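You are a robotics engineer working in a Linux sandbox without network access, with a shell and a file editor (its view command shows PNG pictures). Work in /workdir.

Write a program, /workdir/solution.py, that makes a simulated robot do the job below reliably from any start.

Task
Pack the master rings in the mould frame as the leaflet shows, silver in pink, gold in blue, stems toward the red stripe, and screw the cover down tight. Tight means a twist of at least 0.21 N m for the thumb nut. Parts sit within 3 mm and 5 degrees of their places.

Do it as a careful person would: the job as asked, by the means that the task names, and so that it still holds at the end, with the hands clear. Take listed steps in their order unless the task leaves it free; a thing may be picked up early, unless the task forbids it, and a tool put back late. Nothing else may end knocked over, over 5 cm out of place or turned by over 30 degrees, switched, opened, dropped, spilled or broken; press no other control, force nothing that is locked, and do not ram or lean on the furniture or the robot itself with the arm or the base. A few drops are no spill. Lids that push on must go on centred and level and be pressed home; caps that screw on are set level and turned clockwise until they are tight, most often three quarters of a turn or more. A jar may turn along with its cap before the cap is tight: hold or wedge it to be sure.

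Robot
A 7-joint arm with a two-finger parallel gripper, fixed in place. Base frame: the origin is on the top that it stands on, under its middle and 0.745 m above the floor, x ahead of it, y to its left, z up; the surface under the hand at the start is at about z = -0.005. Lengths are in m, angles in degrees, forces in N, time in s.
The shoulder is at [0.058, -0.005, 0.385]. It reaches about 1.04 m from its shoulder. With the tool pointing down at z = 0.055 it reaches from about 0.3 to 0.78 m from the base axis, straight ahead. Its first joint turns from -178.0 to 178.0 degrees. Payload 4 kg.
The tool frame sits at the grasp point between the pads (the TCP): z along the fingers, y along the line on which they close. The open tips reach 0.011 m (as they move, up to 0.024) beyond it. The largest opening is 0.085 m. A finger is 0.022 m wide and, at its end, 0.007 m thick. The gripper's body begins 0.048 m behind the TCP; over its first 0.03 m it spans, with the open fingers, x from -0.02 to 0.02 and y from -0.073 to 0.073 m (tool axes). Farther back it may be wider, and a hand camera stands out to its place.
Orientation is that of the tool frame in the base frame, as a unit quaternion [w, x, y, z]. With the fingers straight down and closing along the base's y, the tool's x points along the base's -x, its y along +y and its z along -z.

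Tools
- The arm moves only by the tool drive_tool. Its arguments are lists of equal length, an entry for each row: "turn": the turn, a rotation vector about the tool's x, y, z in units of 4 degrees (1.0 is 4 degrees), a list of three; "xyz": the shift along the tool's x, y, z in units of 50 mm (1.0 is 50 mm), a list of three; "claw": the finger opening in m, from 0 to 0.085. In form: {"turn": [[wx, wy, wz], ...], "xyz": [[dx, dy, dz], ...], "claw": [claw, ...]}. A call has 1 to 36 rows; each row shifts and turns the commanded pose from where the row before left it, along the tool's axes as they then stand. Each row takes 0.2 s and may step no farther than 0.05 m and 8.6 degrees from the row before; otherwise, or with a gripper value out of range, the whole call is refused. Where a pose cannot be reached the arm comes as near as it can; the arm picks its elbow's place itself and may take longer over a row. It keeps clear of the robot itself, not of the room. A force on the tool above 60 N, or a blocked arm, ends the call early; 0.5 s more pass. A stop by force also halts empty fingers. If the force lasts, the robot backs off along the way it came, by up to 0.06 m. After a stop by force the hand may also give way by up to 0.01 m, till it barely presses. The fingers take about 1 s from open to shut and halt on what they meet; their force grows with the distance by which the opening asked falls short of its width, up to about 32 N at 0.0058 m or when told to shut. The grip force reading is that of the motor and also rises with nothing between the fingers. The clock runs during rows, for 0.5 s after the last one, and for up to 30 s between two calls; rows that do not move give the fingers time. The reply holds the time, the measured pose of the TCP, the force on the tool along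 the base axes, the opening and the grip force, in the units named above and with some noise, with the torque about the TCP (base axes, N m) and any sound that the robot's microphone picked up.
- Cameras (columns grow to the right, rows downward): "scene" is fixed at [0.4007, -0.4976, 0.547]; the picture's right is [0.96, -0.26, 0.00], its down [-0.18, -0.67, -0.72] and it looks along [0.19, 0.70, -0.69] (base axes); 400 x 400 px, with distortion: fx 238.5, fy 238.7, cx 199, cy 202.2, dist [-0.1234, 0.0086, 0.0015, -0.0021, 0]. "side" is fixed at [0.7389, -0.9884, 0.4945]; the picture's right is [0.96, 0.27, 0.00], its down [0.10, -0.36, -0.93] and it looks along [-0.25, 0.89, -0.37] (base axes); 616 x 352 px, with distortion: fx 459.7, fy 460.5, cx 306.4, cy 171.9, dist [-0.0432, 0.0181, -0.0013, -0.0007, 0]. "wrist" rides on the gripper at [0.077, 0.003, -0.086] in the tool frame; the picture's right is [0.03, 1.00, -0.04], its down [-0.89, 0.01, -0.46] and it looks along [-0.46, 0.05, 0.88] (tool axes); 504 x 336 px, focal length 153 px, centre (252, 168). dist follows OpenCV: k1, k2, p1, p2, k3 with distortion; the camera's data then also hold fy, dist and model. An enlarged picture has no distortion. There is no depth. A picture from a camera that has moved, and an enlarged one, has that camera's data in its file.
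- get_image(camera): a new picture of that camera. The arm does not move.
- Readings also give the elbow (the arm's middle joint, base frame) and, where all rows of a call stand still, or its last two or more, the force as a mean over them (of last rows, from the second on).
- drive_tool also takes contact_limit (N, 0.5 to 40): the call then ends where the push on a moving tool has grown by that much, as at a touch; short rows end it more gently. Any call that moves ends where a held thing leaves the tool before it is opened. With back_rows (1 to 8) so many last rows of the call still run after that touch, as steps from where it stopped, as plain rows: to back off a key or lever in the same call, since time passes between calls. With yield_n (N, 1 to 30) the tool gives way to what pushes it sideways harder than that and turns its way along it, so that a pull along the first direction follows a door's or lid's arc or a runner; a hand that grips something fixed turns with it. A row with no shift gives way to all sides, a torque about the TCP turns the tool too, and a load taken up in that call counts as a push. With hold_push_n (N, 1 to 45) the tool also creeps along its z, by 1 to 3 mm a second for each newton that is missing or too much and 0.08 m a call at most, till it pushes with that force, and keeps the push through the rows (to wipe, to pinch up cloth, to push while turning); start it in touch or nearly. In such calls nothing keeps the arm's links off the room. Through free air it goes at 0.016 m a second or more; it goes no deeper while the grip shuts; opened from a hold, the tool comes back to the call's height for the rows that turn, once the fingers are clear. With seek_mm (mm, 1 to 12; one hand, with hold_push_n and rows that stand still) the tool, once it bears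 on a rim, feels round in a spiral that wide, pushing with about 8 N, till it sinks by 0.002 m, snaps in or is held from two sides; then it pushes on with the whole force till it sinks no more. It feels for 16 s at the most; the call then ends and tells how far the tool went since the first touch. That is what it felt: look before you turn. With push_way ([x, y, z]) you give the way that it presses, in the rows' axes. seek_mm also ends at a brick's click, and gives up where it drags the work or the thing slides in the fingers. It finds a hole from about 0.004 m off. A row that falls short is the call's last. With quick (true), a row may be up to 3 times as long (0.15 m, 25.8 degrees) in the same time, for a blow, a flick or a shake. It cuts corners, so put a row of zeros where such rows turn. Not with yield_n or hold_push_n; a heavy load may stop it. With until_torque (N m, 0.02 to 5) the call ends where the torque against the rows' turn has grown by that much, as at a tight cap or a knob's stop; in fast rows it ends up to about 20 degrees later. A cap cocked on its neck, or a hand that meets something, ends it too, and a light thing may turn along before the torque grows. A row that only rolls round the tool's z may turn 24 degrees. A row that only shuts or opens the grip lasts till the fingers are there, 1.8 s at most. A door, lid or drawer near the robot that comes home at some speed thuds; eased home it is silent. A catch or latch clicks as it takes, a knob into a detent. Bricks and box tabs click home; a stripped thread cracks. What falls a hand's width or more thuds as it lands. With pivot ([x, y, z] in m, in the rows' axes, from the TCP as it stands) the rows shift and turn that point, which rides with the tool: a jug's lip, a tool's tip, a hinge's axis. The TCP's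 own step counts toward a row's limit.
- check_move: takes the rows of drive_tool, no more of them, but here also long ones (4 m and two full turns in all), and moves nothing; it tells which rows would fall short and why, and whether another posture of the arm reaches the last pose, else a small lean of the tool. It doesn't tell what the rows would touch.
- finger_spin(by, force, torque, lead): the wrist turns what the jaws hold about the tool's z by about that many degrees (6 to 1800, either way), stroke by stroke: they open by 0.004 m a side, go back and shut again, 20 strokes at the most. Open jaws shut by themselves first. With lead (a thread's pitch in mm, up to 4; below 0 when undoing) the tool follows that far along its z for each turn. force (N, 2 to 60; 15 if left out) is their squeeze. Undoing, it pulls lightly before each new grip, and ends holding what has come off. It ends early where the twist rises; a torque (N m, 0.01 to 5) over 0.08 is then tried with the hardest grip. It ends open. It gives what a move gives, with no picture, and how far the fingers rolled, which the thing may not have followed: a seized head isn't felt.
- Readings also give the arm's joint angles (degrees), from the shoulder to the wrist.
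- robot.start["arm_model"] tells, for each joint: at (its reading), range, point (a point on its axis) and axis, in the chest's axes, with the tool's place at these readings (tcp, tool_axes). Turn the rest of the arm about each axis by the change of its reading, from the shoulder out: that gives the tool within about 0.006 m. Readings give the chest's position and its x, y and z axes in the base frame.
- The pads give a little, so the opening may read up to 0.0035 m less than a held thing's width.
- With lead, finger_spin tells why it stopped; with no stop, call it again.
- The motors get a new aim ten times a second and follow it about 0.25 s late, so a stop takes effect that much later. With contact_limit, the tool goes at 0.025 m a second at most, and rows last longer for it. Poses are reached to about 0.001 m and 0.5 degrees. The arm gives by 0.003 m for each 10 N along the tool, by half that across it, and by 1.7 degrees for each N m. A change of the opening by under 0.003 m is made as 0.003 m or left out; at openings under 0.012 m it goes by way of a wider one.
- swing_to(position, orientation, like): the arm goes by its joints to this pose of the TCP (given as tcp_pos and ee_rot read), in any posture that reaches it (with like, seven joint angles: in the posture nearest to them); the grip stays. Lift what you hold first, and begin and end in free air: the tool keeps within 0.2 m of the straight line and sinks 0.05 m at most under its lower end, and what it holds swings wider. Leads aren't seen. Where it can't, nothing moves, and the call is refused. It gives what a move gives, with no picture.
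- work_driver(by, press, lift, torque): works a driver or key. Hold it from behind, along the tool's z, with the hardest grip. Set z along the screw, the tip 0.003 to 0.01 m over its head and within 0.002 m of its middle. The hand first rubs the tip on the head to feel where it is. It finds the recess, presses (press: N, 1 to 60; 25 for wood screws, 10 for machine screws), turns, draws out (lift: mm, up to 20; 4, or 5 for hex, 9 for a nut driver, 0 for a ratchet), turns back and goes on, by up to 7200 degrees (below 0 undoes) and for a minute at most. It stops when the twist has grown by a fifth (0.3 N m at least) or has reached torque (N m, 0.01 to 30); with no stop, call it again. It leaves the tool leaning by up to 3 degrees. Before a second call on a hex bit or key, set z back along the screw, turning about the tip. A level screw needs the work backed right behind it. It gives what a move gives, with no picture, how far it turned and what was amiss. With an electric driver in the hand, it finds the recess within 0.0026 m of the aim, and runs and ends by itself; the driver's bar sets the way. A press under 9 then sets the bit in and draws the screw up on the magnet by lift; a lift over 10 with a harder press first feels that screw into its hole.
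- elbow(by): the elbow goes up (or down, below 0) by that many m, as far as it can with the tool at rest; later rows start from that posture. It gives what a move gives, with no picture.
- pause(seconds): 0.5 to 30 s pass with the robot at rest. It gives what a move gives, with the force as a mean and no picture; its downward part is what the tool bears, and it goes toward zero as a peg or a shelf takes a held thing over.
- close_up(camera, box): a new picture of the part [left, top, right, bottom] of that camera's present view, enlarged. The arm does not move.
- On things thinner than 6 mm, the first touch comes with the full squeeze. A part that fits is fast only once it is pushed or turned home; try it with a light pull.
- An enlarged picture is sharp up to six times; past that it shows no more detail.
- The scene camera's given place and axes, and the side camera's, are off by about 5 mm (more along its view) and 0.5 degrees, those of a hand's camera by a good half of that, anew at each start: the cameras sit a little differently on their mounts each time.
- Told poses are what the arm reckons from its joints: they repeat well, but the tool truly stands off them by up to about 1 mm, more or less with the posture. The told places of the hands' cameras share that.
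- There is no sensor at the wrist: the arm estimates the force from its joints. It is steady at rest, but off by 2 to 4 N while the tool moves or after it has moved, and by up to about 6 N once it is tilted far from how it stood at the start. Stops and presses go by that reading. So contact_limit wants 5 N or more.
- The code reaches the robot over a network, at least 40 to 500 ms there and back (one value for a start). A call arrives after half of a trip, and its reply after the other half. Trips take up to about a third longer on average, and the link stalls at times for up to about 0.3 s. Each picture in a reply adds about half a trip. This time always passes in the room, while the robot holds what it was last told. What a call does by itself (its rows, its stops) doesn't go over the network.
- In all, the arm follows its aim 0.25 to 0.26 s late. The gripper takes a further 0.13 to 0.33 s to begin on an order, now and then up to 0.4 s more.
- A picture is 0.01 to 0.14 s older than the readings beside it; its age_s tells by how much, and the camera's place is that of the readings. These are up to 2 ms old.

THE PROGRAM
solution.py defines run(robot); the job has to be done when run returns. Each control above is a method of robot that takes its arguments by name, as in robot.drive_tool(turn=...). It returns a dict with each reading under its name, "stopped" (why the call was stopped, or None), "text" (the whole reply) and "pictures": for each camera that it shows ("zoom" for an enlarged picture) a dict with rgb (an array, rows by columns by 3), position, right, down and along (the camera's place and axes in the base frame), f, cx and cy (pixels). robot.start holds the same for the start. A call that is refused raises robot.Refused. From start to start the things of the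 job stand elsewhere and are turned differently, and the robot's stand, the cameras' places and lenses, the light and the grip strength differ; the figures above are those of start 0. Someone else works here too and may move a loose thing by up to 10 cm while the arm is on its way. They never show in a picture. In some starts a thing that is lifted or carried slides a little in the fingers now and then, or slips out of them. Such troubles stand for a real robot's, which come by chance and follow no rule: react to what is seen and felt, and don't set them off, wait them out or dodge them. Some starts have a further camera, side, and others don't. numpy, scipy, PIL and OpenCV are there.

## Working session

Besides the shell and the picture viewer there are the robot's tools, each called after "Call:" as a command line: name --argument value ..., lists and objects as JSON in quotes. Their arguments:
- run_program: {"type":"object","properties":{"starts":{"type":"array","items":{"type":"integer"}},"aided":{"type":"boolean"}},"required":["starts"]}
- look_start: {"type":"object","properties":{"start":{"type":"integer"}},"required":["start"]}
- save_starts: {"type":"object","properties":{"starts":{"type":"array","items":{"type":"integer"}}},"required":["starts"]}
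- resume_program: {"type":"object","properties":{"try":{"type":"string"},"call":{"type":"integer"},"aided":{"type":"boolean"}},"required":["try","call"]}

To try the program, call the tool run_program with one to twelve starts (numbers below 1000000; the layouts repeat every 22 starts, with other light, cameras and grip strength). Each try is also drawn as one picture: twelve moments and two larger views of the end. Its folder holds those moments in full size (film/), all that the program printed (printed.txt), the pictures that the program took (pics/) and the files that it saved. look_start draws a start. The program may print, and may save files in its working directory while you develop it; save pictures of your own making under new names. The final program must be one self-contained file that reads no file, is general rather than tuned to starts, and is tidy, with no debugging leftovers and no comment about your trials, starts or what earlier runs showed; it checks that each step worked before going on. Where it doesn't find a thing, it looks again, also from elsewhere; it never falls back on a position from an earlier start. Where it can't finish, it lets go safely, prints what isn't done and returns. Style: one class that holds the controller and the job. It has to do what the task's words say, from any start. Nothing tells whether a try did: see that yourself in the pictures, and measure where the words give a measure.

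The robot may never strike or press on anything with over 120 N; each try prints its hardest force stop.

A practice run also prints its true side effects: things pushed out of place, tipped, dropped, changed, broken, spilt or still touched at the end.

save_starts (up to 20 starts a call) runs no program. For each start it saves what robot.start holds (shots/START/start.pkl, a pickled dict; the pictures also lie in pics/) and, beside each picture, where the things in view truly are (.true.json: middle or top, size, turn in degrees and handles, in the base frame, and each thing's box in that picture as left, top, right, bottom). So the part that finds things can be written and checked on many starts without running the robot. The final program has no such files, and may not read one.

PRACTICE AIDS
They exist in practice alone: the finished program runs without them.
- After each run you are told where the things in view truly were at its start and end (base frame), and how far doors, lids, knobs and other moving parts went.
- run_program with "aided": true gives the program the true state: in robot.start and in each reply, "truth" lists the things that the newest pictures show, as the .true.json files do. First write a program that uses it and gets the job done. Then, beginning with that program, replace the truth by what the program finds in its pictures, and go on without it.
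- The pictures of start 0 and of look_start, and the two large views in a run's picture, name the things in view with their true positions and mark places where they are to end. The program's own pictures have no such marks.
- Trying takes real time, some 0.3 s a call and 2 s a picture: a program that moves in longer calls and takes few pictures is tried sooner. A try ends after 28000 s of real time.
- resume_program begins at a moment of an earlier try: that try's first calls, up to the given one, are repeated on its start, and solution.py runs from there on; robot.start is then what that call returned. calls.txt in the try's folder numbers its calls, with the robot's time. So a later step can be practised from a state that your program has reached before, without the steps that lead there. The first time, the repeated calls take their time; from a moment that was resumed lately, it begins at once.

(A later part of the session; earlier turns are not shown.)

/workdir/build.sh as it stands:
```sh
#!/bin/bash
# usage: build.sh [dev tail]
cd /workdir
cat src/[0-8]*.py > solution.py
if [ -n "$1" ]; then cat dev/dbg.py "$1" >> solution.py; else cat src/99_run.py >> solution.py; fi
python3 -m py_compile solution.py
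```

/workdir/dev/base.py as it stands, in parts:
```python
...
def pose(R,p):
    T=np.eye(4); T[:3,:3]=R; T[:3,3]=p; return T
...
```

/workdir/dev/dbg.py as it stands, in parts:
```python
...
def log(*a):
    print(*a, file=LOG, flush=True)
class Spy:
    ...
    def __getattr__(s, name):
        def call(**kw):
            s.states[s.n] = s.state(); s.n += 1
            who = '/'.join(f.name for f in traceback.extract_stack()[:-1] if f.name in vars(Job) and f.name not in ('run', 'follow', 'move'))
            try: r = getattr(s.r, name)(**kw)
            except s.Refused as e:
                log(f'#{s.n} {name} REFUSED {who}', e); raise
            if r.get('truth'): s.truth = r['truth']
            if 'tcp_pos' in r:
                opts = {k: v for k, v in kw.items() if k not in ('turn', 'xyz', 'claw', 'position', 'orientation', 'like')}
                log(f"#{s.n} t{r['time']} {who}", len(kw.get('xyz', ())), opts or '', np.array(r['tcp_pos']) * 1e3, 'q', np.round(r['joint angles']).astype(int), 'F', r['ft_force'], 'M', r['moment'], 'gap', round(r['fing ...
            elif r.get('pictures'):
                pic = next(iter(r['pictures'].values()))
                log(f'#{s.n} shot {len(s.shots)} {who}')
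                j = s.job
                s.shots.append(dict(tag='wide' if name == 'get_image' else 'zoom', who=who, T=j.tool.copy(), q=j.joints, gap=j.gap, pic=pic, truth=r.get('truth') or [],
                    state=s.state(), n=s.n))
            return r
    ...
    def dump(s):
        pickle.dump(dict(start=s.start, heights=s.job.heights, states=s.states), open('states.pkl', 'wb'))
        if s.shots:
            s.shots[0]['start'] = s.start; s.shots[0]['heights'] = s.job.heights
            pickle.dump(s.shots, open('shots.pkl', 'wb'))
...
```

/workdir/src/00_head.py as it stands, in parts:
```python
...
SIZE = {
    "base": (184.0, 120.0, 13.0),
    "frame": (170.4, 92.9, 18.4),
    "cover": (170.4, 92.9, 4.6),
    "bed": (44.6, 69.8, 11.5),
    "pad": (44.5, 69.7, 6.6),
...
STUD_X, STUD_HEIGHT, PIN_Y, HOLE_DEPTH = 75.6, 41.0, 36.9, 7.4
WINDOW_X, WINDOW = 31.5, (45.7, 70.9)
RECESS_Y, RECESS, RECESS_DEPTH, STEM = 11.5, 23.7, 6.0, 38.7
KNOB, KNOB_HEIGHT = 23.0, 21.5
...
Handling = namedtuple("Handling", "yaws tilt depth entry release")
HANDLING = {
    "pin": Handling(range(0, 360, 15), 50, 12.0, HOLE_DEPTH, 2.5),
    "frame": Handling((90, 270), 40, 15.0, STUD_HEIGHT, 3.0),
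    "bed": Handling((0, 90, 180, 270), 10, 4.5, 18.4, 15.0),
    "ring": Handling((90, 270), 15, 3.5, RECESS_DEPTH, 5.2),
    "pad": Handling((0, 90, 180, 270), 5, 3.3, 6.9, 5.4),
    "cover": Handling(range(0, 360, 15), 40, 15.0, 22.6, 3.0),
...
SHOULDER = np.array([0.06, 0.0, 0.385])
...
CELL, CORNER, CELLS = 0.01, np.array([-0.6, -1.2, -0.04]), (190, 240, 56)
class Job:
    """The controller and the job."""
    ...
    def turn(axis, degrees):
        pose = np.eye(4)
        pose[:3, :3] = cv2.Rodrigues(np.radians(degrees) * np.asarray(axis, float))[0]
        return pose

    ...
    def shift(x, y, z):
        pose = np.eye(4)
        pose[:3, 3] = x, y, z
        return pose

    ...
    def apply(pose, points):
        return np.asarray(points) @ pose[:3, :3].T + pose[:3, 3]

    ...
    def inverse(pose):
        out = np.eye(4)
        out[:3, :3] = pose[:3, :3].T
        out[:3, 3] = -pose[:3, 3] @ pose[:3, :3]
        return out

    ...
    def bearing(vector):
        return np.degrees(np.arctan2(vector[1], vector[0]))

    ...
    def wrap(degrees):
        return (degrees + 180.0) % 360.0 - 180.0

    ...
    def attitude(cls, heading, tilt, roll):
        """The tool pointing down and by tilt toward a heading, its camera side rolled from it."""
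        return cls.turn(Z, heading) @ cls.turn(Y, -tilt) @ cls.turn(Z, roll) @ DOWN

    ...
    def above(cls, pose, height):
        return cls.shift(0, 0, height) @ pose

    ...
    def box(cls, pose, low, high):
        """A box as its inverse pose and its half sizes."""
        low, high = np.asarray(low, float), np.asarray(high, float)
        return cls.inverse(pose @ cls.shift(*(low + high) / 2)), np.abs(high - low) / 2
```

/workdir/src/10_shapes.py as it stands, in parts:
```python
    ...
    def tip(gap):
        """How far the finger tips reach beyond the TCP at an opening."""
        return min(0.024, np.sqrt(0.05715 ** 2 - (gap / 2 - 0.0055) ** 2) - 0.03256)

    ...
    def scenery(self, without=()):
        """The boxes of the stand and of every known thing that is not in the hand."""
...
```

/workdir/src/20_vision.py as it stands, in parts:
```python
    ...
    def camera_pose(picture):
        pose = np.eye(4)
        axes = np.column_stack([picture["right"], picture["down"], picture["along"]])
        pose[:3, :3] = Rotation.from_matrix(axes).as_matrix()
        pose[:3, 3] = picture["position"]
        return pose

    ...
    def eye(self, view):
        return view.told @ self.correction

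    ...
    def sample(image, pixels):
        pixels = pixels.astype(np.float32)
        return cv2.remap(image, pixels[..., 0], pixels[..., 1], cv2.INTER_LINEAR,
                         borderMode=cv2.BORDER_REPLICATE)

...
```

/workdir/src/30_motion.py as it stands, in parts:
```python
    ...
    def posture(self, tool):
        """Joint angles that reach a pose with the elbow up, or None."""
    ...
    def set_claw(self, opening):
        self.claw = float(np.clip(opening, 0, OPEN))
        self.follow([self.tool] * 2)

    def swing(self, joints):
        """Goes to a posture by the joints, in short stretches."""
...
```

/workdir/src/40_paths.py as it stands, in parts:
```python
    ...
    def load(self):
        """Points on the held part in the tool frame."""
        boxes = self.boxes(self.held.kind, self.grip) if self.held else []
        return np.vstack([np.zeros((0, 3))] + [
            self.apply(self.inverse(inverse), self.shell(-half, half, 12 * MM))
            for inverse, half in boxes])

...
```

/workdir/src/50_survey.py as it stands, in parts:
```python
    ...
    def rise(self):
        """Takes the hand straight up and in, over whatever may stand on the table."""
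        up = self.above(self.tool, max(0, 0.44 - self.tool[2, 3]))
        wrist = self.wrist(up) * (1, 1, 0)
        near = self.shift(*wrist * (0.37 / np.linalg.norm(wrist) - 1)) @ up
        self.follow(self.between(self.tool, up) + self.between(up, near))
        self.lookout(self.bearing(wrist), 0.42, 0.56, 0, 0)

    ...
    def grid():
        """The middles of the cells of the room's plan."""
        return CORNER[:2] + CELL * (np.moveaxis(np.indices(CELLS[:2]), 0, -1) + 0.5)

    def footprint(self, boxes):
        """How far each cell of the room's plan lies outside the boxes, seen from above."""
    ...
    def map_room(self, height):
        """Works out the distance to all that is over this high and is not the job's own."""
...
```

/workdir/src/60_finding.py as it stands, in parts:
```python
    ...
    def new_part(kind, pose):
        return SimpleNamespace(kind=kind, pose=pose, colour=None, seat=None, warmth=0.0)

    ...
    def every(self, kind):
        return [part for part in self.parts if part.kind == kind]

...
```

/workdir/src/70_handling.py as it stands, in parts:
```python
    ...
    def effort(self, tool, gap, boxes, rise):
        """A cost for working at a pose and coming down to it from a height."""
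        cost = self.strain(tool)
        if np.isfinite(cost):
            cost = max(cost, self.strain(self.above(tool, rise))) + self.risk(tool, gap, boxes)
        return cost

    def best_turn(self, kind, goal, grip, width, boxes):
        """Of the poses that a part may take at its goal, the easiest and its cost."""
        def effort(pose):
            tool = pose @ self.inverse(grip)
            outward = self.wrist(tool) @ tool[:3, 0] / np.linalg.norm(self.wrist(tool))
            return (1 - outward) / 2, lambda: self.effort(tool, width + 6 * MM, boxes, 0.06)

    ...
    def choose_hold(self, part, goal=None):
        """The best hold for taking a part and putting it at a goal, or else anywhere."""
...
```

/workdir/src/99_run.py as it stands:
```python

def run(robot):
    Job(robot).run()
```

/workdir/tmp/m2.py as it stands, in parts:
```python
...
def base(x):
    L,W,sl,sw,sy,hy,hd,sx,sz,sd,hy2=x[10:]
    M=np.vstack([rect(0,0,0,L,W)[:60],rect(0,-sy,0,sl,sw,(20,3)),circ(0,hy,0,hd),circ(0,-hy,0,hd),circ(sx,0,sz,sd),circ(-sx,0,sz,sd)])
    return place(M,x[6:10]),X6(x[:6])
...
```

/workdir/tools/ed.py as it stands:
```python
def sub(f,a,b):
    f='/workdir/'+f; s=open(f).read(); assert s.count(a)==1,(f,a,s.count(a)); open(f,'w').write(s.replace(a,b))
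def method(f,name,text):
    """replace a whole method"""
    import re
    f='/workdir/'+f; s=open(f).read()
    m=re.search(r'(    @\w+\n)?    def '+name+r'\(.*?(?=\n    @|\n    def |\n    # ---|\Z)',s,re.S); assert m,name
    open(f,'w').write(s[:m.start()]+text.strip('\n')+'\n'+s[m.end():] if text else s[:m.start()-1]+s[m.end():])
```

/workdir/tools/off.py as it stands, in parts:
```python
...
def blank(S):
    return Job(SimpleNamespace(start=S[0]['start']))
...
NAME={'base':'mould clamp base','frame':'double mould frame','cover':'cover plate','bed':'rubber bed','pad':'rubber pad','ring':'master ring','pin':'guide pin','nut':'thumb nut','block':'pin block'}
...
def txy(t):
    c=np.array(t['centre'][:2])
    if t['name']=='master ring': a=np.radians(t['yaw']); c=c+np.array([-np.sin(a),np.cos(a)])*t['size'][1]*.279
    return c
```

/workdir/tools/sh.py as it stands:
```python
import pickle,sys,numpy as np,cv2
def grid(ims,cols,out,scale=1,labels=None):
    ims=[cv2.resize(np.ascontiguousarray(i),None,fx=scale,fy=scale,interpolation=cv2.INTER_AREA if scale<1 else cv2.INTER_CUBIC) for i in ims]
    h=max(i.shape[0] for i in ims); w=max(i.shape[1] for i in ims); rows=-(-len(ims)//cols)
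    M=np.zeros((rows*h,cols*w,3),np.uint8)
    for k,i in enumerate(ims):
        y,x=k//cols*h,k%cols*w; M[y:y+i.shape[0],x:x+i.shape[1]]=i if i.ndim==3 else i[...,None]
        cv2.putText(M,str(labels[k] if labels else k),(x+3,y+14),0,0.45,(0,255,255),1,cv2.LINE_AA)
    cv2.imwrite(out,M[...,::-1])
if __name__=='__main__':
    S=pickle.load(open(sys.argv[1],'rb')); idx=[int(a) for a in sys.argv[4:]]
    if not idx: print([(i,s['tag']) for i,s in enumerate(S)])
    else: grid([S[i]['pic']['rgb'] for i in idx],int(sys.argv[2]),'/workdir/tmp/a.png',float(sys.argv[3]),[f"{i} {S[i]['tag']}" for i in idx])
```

View /workdir/tmp/a.png

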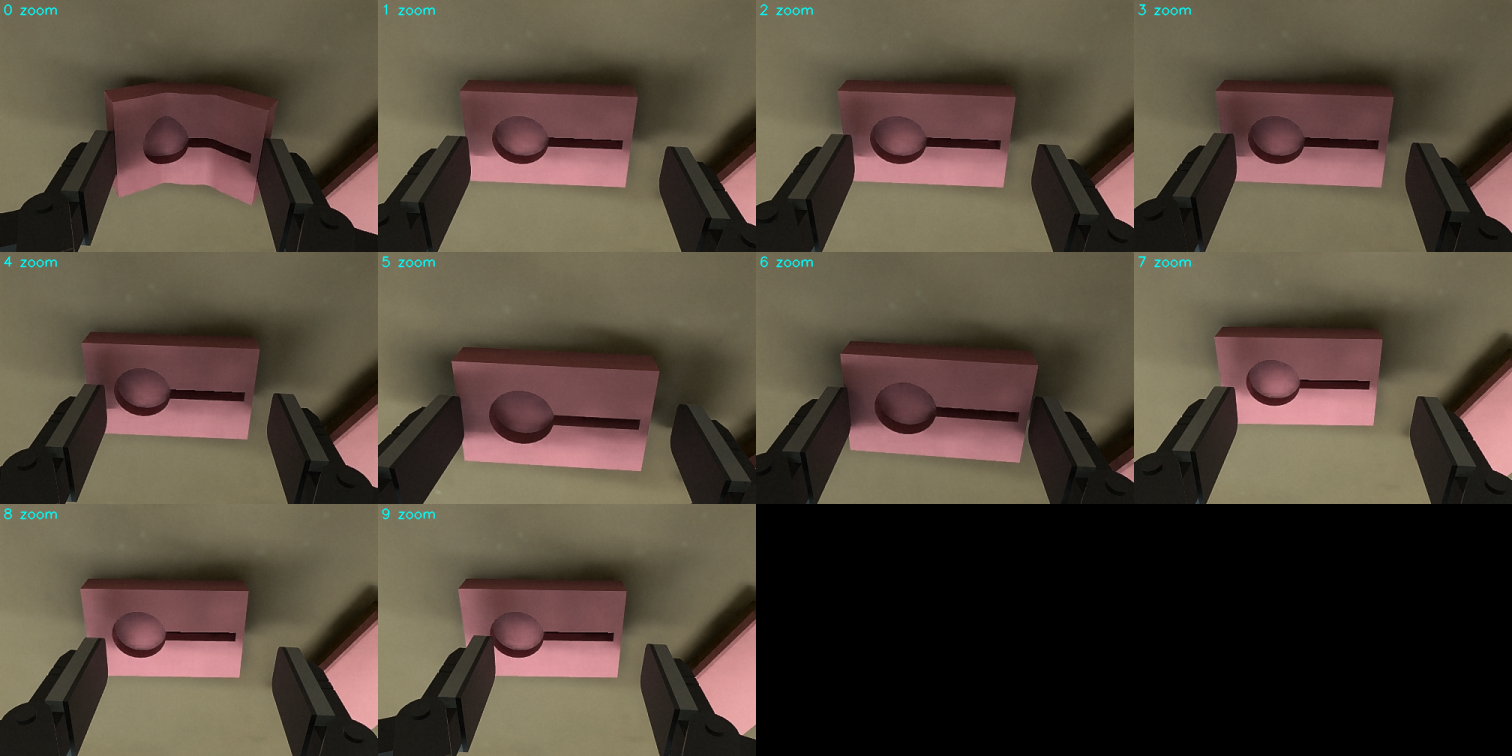

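```bash
cd /workdir && python3 - <<'EOF'
import sys,pickle; sys.path.insert(0,'tools')
from ed import *
sub('dev/dbg.py',"log(f'#{s.n} {name} REFUSED {who}', e); raise","s.n -= 1; log(f'#{s.n} {name} REFUSED {who}', e, kw.get('like') and np.round(kw['like'])); raise")
sub('src/00_head.py','"bed": Handling((0, 90, 180, 270), 10,','"bed": Handling((90, 270), 45,')
sub('src/00_head.py','"pad": Handling((0, 90, 180, 270), 5,','"pad": Handling((90, 270), 45,')
T=pickle.load(open('data/truth26.pkl','rb')); print(type(T), T[0] if isinstance(T,list) else T.keys())
EOF
grep -c REFUSED runs/015_start23/log.txt; sed -n 497,499p runs/015_start23/calls.txt | cut -c1-150
cat > tools/plan.py <<'EOF'
import sys; sys.path.insert(0,'/workdir/tools')
from off import *
S0=pickle.load(open('/workdir/runs/015_start23/shots.pkl','rb'))[:1]
Job.debug=lambda *a: None
def world(n):
    T=pickle.load(open(f'/workdir/data/truth{n}.pkl','rb')); j=blank(S0)
    b=next(t for t in T if t['name']==NAME['base']); j.unit=b['size'][0]/184; j.table=b['centre'][2]-b['size'][2]/2
    kinds={v:k for k,v in NAME.items()}; H=np.full(CELLS[:2],-1.0); G=j.grid()
    H[np.linalg.norm(G,axis=2)>1.15]=0
    for t in T:
        k=kinds.get(t['name']); top=t['centre'][2]+t['size'][2]/2
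        if k:
            top-={'base':STUD_HEIGHT,'cover':KNOB_HEIGHT}.get(k,0)*j.unit
            j.parts.append(j.new_part(k,j.shift(*txy(t),top)@j.turn(Z,t['yaw'])))
        else:
            h=np.array(t['size'])/2; H[j.footprint([j.box(j.shift(*t['centre'])@j.turn(Z,t['yaw']),-h,h)])<=0.002]=top
    j.base=j.every('base')[0]; j.base.seat=np.eye(4); j.heights=H
    for part in j.every("ring") + j.every("pad"):
        x, y, height = np.divide(SIZE[part.kind], (2, 2, 1)) * j.unit
        j.rests.append(j.box(part.pose, (-x, -y, j.table - part.pose[2, 3]), (x, y, -height)))
    j.map_room(0.03); return j,T
SEATS=[('pin',(0,PIN_Y,31.2)),('pin',(0,-PIN_Y,31.2)),('frame',(0,0,18.4)),('bed',(-WINDOW_X,0,11.5)),('bed',(WINDOW_X,0,11.5)),('ring',(-WINDOW_X,RECESS_Y,11.5)),('ring',(WINDOW_X,RECESS_Y,11.5)),('pad',(-WINDOW_X,0,18.1)),('pad',(WINDOW_X,0,18.1)),('cover',(0,0,23)),('nut',(STUD_X,0,46.5)),('nut',(-STUD_X,0,46.5))]
def desc(j,h): return f"t{np.degrees(np.arcsin(h.pose[2,0])):.0f}"
if __name__=='__main__':
  for n in map(int,sys.argv[1:]):
    j,T=world(n); out=[]
    for kind,seat in SEATS:
        ps=[p for p in j.every(kind) if p.seat is None]
        if not ps: out.append(kind+':absent'); continue
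        p=ps[0]; seat=j.shift(*np.multiply(seat,j.unit)); goal=j.above(j.base.pose@seat,HANDLING[kind].release*j.unit)
        h=j.choose_hold(p,goal); r=np.linalg.norm(p.pose[:2,3]-SHOULDER[:2]); rel=j.wrap(2*(j.bearing(p.pose[:3,1])-j.bearing(p.pose[:3,3]-SHOULDER)))/2
        if h:
            a=j.effort(p.pose@h.pose,h.opening,j.scenery(),.04); b=j.best_turn(kind,goal,h.grip,h.width,j.scenery([p]))[1]
            if a>2.5 or b>2.5 or abs(h.pose[2,0])>.3: out.append(f"{kind}(r{r:.2f},{rel:.0f}):{desc(j,h)} {a:.0f}/{b:.0f}")
        else:
            h=j.choose_hold(p); out.append(f"{kind}(r{r:.2f},{rel:.0f}):"+(f"RELAY {desc(j,h)} {j.effort(p.pose@h.pose,h.opening,j.scenery(),.04):.0f}" if h else 'NONE'))
        p.pose,p.seat=j.base.pose@seat,seat
    print(n%22,'; '.join(out),flush=True)
EOF
(python3 tools/plan.py 22 23 24 25 26 27 28 29 30 31 > tmp/p1.txt 2>&1 & python3 tools/plan.py 32 33 34 35 36 37 38 39 40 41 > tmp/p2.txt 2>&1; wait); cat tmp/p1.txt tmp/p2.txt
```

```text
<class 'list'> {'name': 'mould clamp base', 'centre': [0.55, -0.106, 0.024], 'size': [0.178, 0.116, 0.052], 'yaw': -49.0, 'tilt': 0, 'foot_top_z': [-0.003, 0.05]}
1
497 844.7 s drive_tool
498 847.4 s drive_tool
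499 850.6 s drive_tool
0 frame(r0.14,35):t-25 10/9; bed(r0.47,-84):RELAY t-15 1; bed(r0.28,6):RELAY t0 0; ring(r0.44,-11):t0 4/5; ring(r0.45,-13):t0 20/8; pad(r0.33,25):RELAY t0 2; pad(r0.83,-90):NONE; cover(r0.55,86):NONE
1 bed(r0.37,84):RELAY t0 0; bed(r0.38,32):RELAY t35 2; ring(r0.40,14):t0 3/6; ring(r0.42,21):t0 1/5; pad(r0.36,-24):RELAY t-15 4; pad(r0.71,41):RELAY t5 0; cover(r0.18,22):NONE; nut(r0.53,-18):t-25 0/0
2 frame(r0.23,82):t15 5/0; bed(r0.46,43):RELAY t-10 3; bed(r0.49,-54):RELAY t0 2; ring(r0.53,35):t0 20/5; ring(r0.50,11):t5 20/9; pad(r0.35,27):RELAY t-5 3; pad(r0.85,54):RELAY t45 2; cover(r0.72,66):NONE; nut(r0.85,27):t40 17/0
3 bed(r0.71,-4):RELAY t5 0; bed(r0.33,22):RELAY t0 0; ring(r0.43,-56):t0 0/5; ring(r0.48,-63):t0 0/5; pad(r0.70,-27):RELAY t0 0; pad(r0.30,13):RELAY t0 0; cover(r0.16,5):NONE
4 frame(r0.23,-82):t15 10/0; bed(r0.36,-23):RELAY t10 0; bed(r0.38,-54):RELAY t0 0; ring(r0.52,41):t-10 4/11; ring(r0.48,58):t-5 9/8; pad(r0.34,-14):RELAY t0 0; pad(r0.92,39):RELAY t55 1; cover(r0.75,4):NONE; nut(r0.70,51):t-20 2/0
5 bed(r0.31,42):RELAY t0 0; bed(r0.39,-8):RELAY t0 0; ring(r0.36,57):t0 0/5; ring(r0.41,52):t0 0/5; pad(r0.37,-26):RELAY t0 0; pad(r0.76,53):RELAY t20 0; cover(r0.19,-9):NONE
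6 frame(r0.23,-56):t-10 6/0; bed(r0.60,-59):RELAY t0 0; bed(r0.47,48):RELAY t0 0; ring(r0.56,84):t0 0/5; ring(r0.62,84):t0 0/5; pad(r0.32,-3):RELAY t0 0; pad(r0.73,79):RELAY t5 2; cover(r0.59,8):NONE
7 bed(r0.45,85):RELAY t0 0; bed(r0.40,-84):RELAY t-15 0; ring(r0.53,48):t0 20/5; ring(r0.49,34):t0 20/5; pad(r0.30,-3):RELAY t0 0; pad(r0.79,68):RELAY t35 2; cover(r0.61,61):NONE; nut(r0.79,-15):t20 0/0
8 pin(r0.42,-79):t40 0/0; pin(r0.45,-49):t40 0/0; frame(r0.18,-71):t-25 7/10; bed(r0.27,51):RELAY t-25 0; bed(r0.37,68):RELAY t0 0; ring(r0.61,70):t0 0/5; ring(r0.67,75):t0 0/5; pad(r0.29,21):RELAY t0 3; pad(r0.87,-90):NONE; cover(r0.70,-27):NONE
9 bed(r0.56,42):RELAY t0 0; bed(r0.13,-11):RELAY t-25 1; ring(r0.37,22):t0 4/7; ring(r0.36,7):t-5 7/7; pad(r0.32,-35):RELAY t0 0; pad(r0.60,62):RELAY t0 0; cover(r0.28,78):NONE
10 pin(r0.56,74):t45 1/0; pin(r0.53,-42):t45 2/0; bed(r0.24,35):RELAY t-10 0; bed(r0.50,-43):RELAY t40 0; ring(r0.74,62):t10 1/11; ring(r0.69,61):t0 0/6; pad(r0.30,-8):RELAY t0 0; pad(r0.88,42):RELAY t55 2; cover(r0.32,42):NONE
11 frame(r0.25,48):t0 3/0; bed(r0.46,66):RELAY t-5 3; bed(r0.37,0):RELAY t5 0; ring(r0.48,46):t0 4/5; ring(r0.52,45):t0 2/5; pad(r0.30,47):RELAY t0 0; pad(r0.69,-89):RELAY t0 0; cover(r0.46,67):NONE; nut(r0.55,53):t-30 7/0
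12 bed(r0.27,-54):RELAY t-25 0; bed(r0.44,29):RELAY t50 11; ring(r0.50,81):t0 4/5; ring(r0.44,80):t0 0/5; pad(r0.30,-16):RELAY t0 0; pad(r0.86,47):RELAY t45 1; cover(r0.19,51):NONE
13 bed(r0.33,80):RELAY t0 0; bed(r0.18,-45):RELAY t-20 0; ring(r0.44,37):t0 1/5; ring(r0.48,47):t0 0/5; pad(r0.36,40):RELAY t0 0; pad(r0.79,35):RELAY t20 0; cover(r0.69,86):NONE
14 bed(r0.41,53):t0 0/12; bed(r0.38,-63):t0 0/12; ring(r0.50,37):t0 1/5; ring(r0.54,32):t0 1/5; pad(r0.29,30):t0 0/12; pad(r0.83,-85):NONE; cover(r0.20,63):NONE
15 frame(r0.24,15):t-20 2/1; bed(r0.64,-56):RELAY t0 0; bed(r0.84,-77):NONE; ring(r0.56,-57):t0 20/5; ring(r0.51,-52):t0 20/5; pad(r0.80,-57):RELAY t35 2; pad(r0.27,-12):RELAY t-5 0; cover(r0.67,-71):NONE; nut(r0.26,41):t5 6/0; nut(r0.40,-19):t40 1/0
16 frame(r0.17,19):t-15 5/0; bed(r0.46,-89):RELAY t0 0; bed(r0.60,-30):RELAY t0 0; ring(r0.44,-80):t0 0/5; ring(r0.51,-73):t0 6/5; pad(r0.39,13):RELAY t25 4; pad(r0.80,48):RELAY t30 0; cover(r0.61,6):NONE; nut(r0.84,30):t-30 1/0
17 bed(r0.50,-34):RELAY t0 0; bed(r0.50,-33):RELAY t0 0; ring(r0.58,11):t0 0/5; ring(r0.60,21):t0 0/5; pad(r0.35,-23):RELAY t0 0; pad(r0.88,82):NONE; cover(r0.72,-42):NONE; nut(r0.81,-68):t25 0/0
18 pin(r0.57,-14):t-30 0/0; pin(r0.53,-9):t-20 0/0; frame(r0.18,22):t-15 3/0; bed(r0.38,51):RELAY t-10 0; bed(r0.35,-57):RELAY t0 0; ring(r0.65,52):t0 2/5; ring(r0.70,51):t0 0/5; pad(r0.35,46):RELAY t0 5; pad(r0.64,49):RELAY t0 0; cover(r0.54,68):NONE; nut(r0.71,55):t-30 5/0
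19 pin(r0.68,57):t40 0/0; pin(r0.70,13):t40 0/0; bed(r0.62,66):RELAY t-15 0; bed(r0.38,14):RELAY t0 0; ring(r0.54,28):t-5 6/8; ring(r0.57,37):t0 5/5; pad(r0.45,-21):RELAY t15 0; pad(r0.89,43):RELAY t50 1; cover(r0.69,87):NONE; nut(r0.84,-22):t25 2/0
```

```bash
cd /workdir && cat > tmp/tail.py <<'EOF'
def run(robot):
    j = Job(robot); cam = np.array(robot.start['pictures']['side']['position']); out = []
    j.rise(); p = np.array([0.48, -0.38, 0.42]); h = j.bearing(cam - p)
    el = np.degrees(np.arctan2(cam[2] - p[2], np.linalg.norm((cam - p)[:2])))
    for roll, gaps in ((0, (0.044, 0.02)), (90, (0.02,))):
        T = j.shift(*p) @ j.attitude(h, el, roll)
        j.swing(j.posture(T))
        for g in gaps:
            j.set_claw(g)
            pic = robot.start['pictures']['side']; l = j.apply(j.inverse(j.camera_pose(pic)), j.apply(j.tool, (0, 0, -0.025)))
            u = l[:2] / l[2] * pic['f'] + (pic['cx'], pic['cy'])
            z = robot.close_up(camera='side', box=[int(v) for v in (u[0] - 70, u[1] - 42, u[0] + 70, u[1] + 42)])['pictures']['zoom']
            out.append(dict(pic=z, T=j.tool.copy(), gap=j.gap, tag=''))
    pickle.dump(out, open('shots.pkl', 'wb'))
EOF
./build.sh tmp/tail.py
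```

```text
(no output)
```

Call:
run_program --starts '[0]' --aided true

```text
start 0: the program crashed; ended at 22 s after 9 calls; force stops 0; side effects: none; picture: runs/017_start0/film.png
truly, at the start (base frame, m): mould clamp base middle [0.333, -0.129, 0.021], turned 57.0 degrees; double mould frame middle [0.199, 0.033, 0.004], turned -42.0 degrees; cover plate middle [0.525, -0.29, 0.007], turned 144.0 degrees; guide pin middle [0.578, -0.128, 0.017], turned 161.0 degrees; rubber bed middle [0.401, 0.32, 0.0], turned 49.0 degrees; master ring middle [0.486, 0.031, 0.019], turned -97.0 degrees; rubber pad middle [0.367, 0.132, 0.01], turned -42.0 degrees; guide pin middle [0.591, -0.163, 0.017], turned 65.0 degrees; rubber bed middle [0.262, 0.193, 0.0], turned -40.0 degrees; master ring middle [0.486, 0.091, 0.019], turned -91.0 degrees; rubber pad middle [0.862, -0.219, 0.01], turned -15.0 degrees; thumb nut middle [0.531, -0.06, 0.002], turned 24.0 degrees; thumb nut middle [0.715, -0.237, 0.002], turned 33.0 degrees; leaflet middle [0.648, 0.156, 0.13], turned -44.0 degrees; ring rest middle [0.5, 0.06, 0.008], turned -91.0 degrees; wooden block middle [0.367, 0.132, 0.001], turned -42.0 degrees
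truly, at the end (base frame, m): mould clamp base middle [0.333, -0.129, 0.021], turned 57.0 degrees; double mould frame middle [0.199, 0.033, 0.004], turned -42.0 degrees; cover plate middle [0.525, -0.29, 0.007], turned 144.0 degrees; guide pin middle [0.578, -0.128, 0.017], turned 161.0 degrees; rubber bed middle [0.401, 0.32, 0.0], turned 49.0 degrees; master ring middle [0.486, 0.031, 0.019], turned -97.0 degrees; rubber pad middle [0.367, 0.132, 0.01], turned -42.0 degrees; guide pin middle [0.591, -0.163, 0.017], turned 65.0 degrees; rubber bed middle [0.262, 0.193, 0.0], turned -40.0 degrees; master ring middle [0.486, 0.091, 0.019], turned -91.0 degrees; rubber pad middle [0.862, -0.219, 0.01], turned -15.0 degrees; thumb nut middle [0.531, -0.06, 0.002], turned 24.0 degrees; thumb nut middle [0.715, -0.237, 0.002], turned 33.0 degrees
Traceback (most recent call last):
  File "solution.py", line 1531, in run
    z = robot.close_up(camera='side', box=[int(v) for v in (u[0] - 70, u[1] - 42, u[0] + 70, u[1] + 42)])['pictures']['zoom']
        ~~~~~~~~~~~~~~^^^^^^^^^^^^^^^^^^^^^^^^^^^^^^^^^^^^^^^^^^^^^^^^^^^^^^^^^^^^^^^^^^^^^^^^^^^^^^^^^^^
Refused: -16 is not a number from 0 to 352
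```

```bash
cd /workdir && cat > tmp/b.py <<'EOF'
import sys; sys.path.insert(0,'tools')
from off import *
S=pickle.load(open('runs/017_start0/shots.pkl','rb')); ims=[]
for k in (0,2):
    s=S[k]; pic=s['pic']; C=Job.inverse(Job.camera_pose(pic))@s['T']; sc=6
    a,z=np.meshgrid(np.arange(-70,70,1/sc) if k==0 else np.arange(-50,50,1/sc),np.arange(-80,32,1/sc))
    P=np.dstack([0*a,a,z] if k==0 else [a,0*a,z])*1e-3; l=Job.apply(C,P); u=l[...,:2]/l[...,2:]*pic['f']+(pic['cx']-.5,pic['cy']-.5)
    im=(255*(Job.sample(pic['rgb'],u)/255.)**.55).astype(np.uint8)
    im[::10*sc,::3]=(255,0,0); im[::3,::10*sc]=(255,0,0); ims.append(im); print(s['gap'],Job.tip(s['gap']))
cv2.imwrite('tmp/a.png',np.hstack(ims)[...,::-1])
EOF
python3 tmp/b.py
```

```text
Traceback (most recent call last):
  File "/workdir/tmp/b.py", line 3, in <module>
    S=pickle.load(open('runs/017_start0/shots.pkl','rb')); ims=[]
                  ~~~~^^^^^^^^^^^^^^^^^^^^^^^^^^^^^^^^^^
FileNotFoundError: [Errno 2] No such file or directory: 'runs/017_start0/shots.pkl'
```

View /workdir/tmp/a.png

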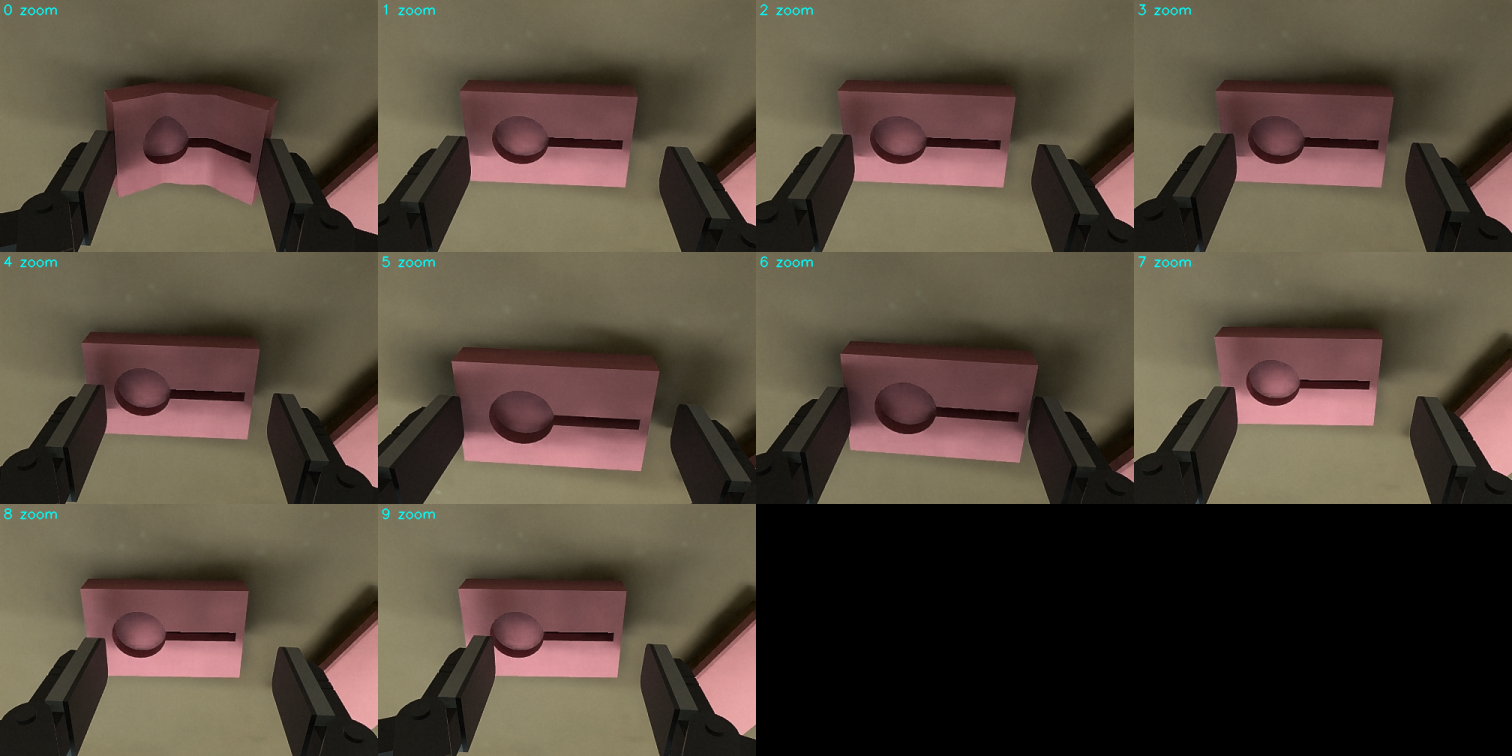

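```bash
cd /workdir && sed -i 's/\[0.48, -0.38, 0.42\]/[0.48, -0.38, 0.33]/' tmp/tail.py && sed -i 's/017_start0/018_start0/' tmp/b.py && ./build.sh tmp/tail.py
```

```text
(no output)
```

Call:
run_program --starts '[0]' --aided true

```text
start 0: the program ran to its end; ended at 33 s after 15 calls; force stops 0; side effects: none; picture: runs/018_start0/film.png
truly, at the start (base frame, m): mould clamp base middle [0.333, -0.129, 0.021], turned 57.0 degrees; double mould frame middle [0.199, 0.033, 0.004], turned -42.0 degrees; cover plate middle [0.525, -0.29, 0.007], turned 144.0 degrees; guide pin middle [0.578, -0.128, 0.017], turned 161.0 degrees; rubber bed middle [0.401, 0.32, 0.0], turned 49.0 degrees; master ring middle [0.486, 0.031, 0.019], turned -97.0 degrees; rubber pad middle [0.367, 0.132, 0.01], turned -42.0 degrees; guide pin middle [0.591, -0.163, 0.017], turned 65.0 degrees; rubber bed middle [0.262, 0.193, 0.0], turned -40.0 degrees; master ring middle [0.486, 0.091, 0.019], turned -91.0 degrees; rubber pad middle [0.862, -0.219, 0.01], turned -15.0 degrees; thumb nut middle [0.531, -0.06, 0.002], turned 24.0 degrees; thumb nut middle [0.715, -0.237, 0.002], turned 33.0 degrees; leaflet middle [0.648, 0.156, 0.13], turned -44.0 degrees; ring rest middle [0.5, 0.06, 0.008], turned -91.0 degrees; wooden block middle [0.367, 0.132, 0.001], turned -42.0 degrees
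truly, at the end (base frame, m): mould clamp base middle [0.333, -0.129, 0.021], turned 57.0 degrees; double mould frame middle [0.199, 0.033, 0.004], turned -42.0 degrees; cover plate middle [0.525, -0.29, 0.007], turned 144.0 degrees; guide pin middle [0.578, -0.128, 0.017], turned 161.0 degrees; rubber bed middle [0.401, 0.32, 0.0], turned 49.0 degrees; master ring middle [0.486, 0.031, 0.019], turned -97.0 degrees; rubber pad middle [0.367, 0.132, 0.01], turned -42.0 degrees; guide pin middle [0.591, -0.163, 0.017], turned 65.0 degrees; rubber bed middle [0.262, 0.193, 0.0], turned -40.0 degrees; master ring middle [0.486, 0.091, 0.019], turned -91.0 degrees; rubber pad middle [0.862, -0.219, 0.01], turned -15.0 degrees; thumb nut middle [0.531, -0.06, 0.002], turned 24.0 degrees; thumb nut middle [0.715, -0.237, 0.002], turned 33.0 degrees; pin block middle [0.6, -0.185, 0.002], turned -69.0 degrees
```

```bash
cd /workdir && rm tmp/a.png; python3 tmp/b.py
```

```text
0.044 0.022156290992719894
0.02 0.024
```

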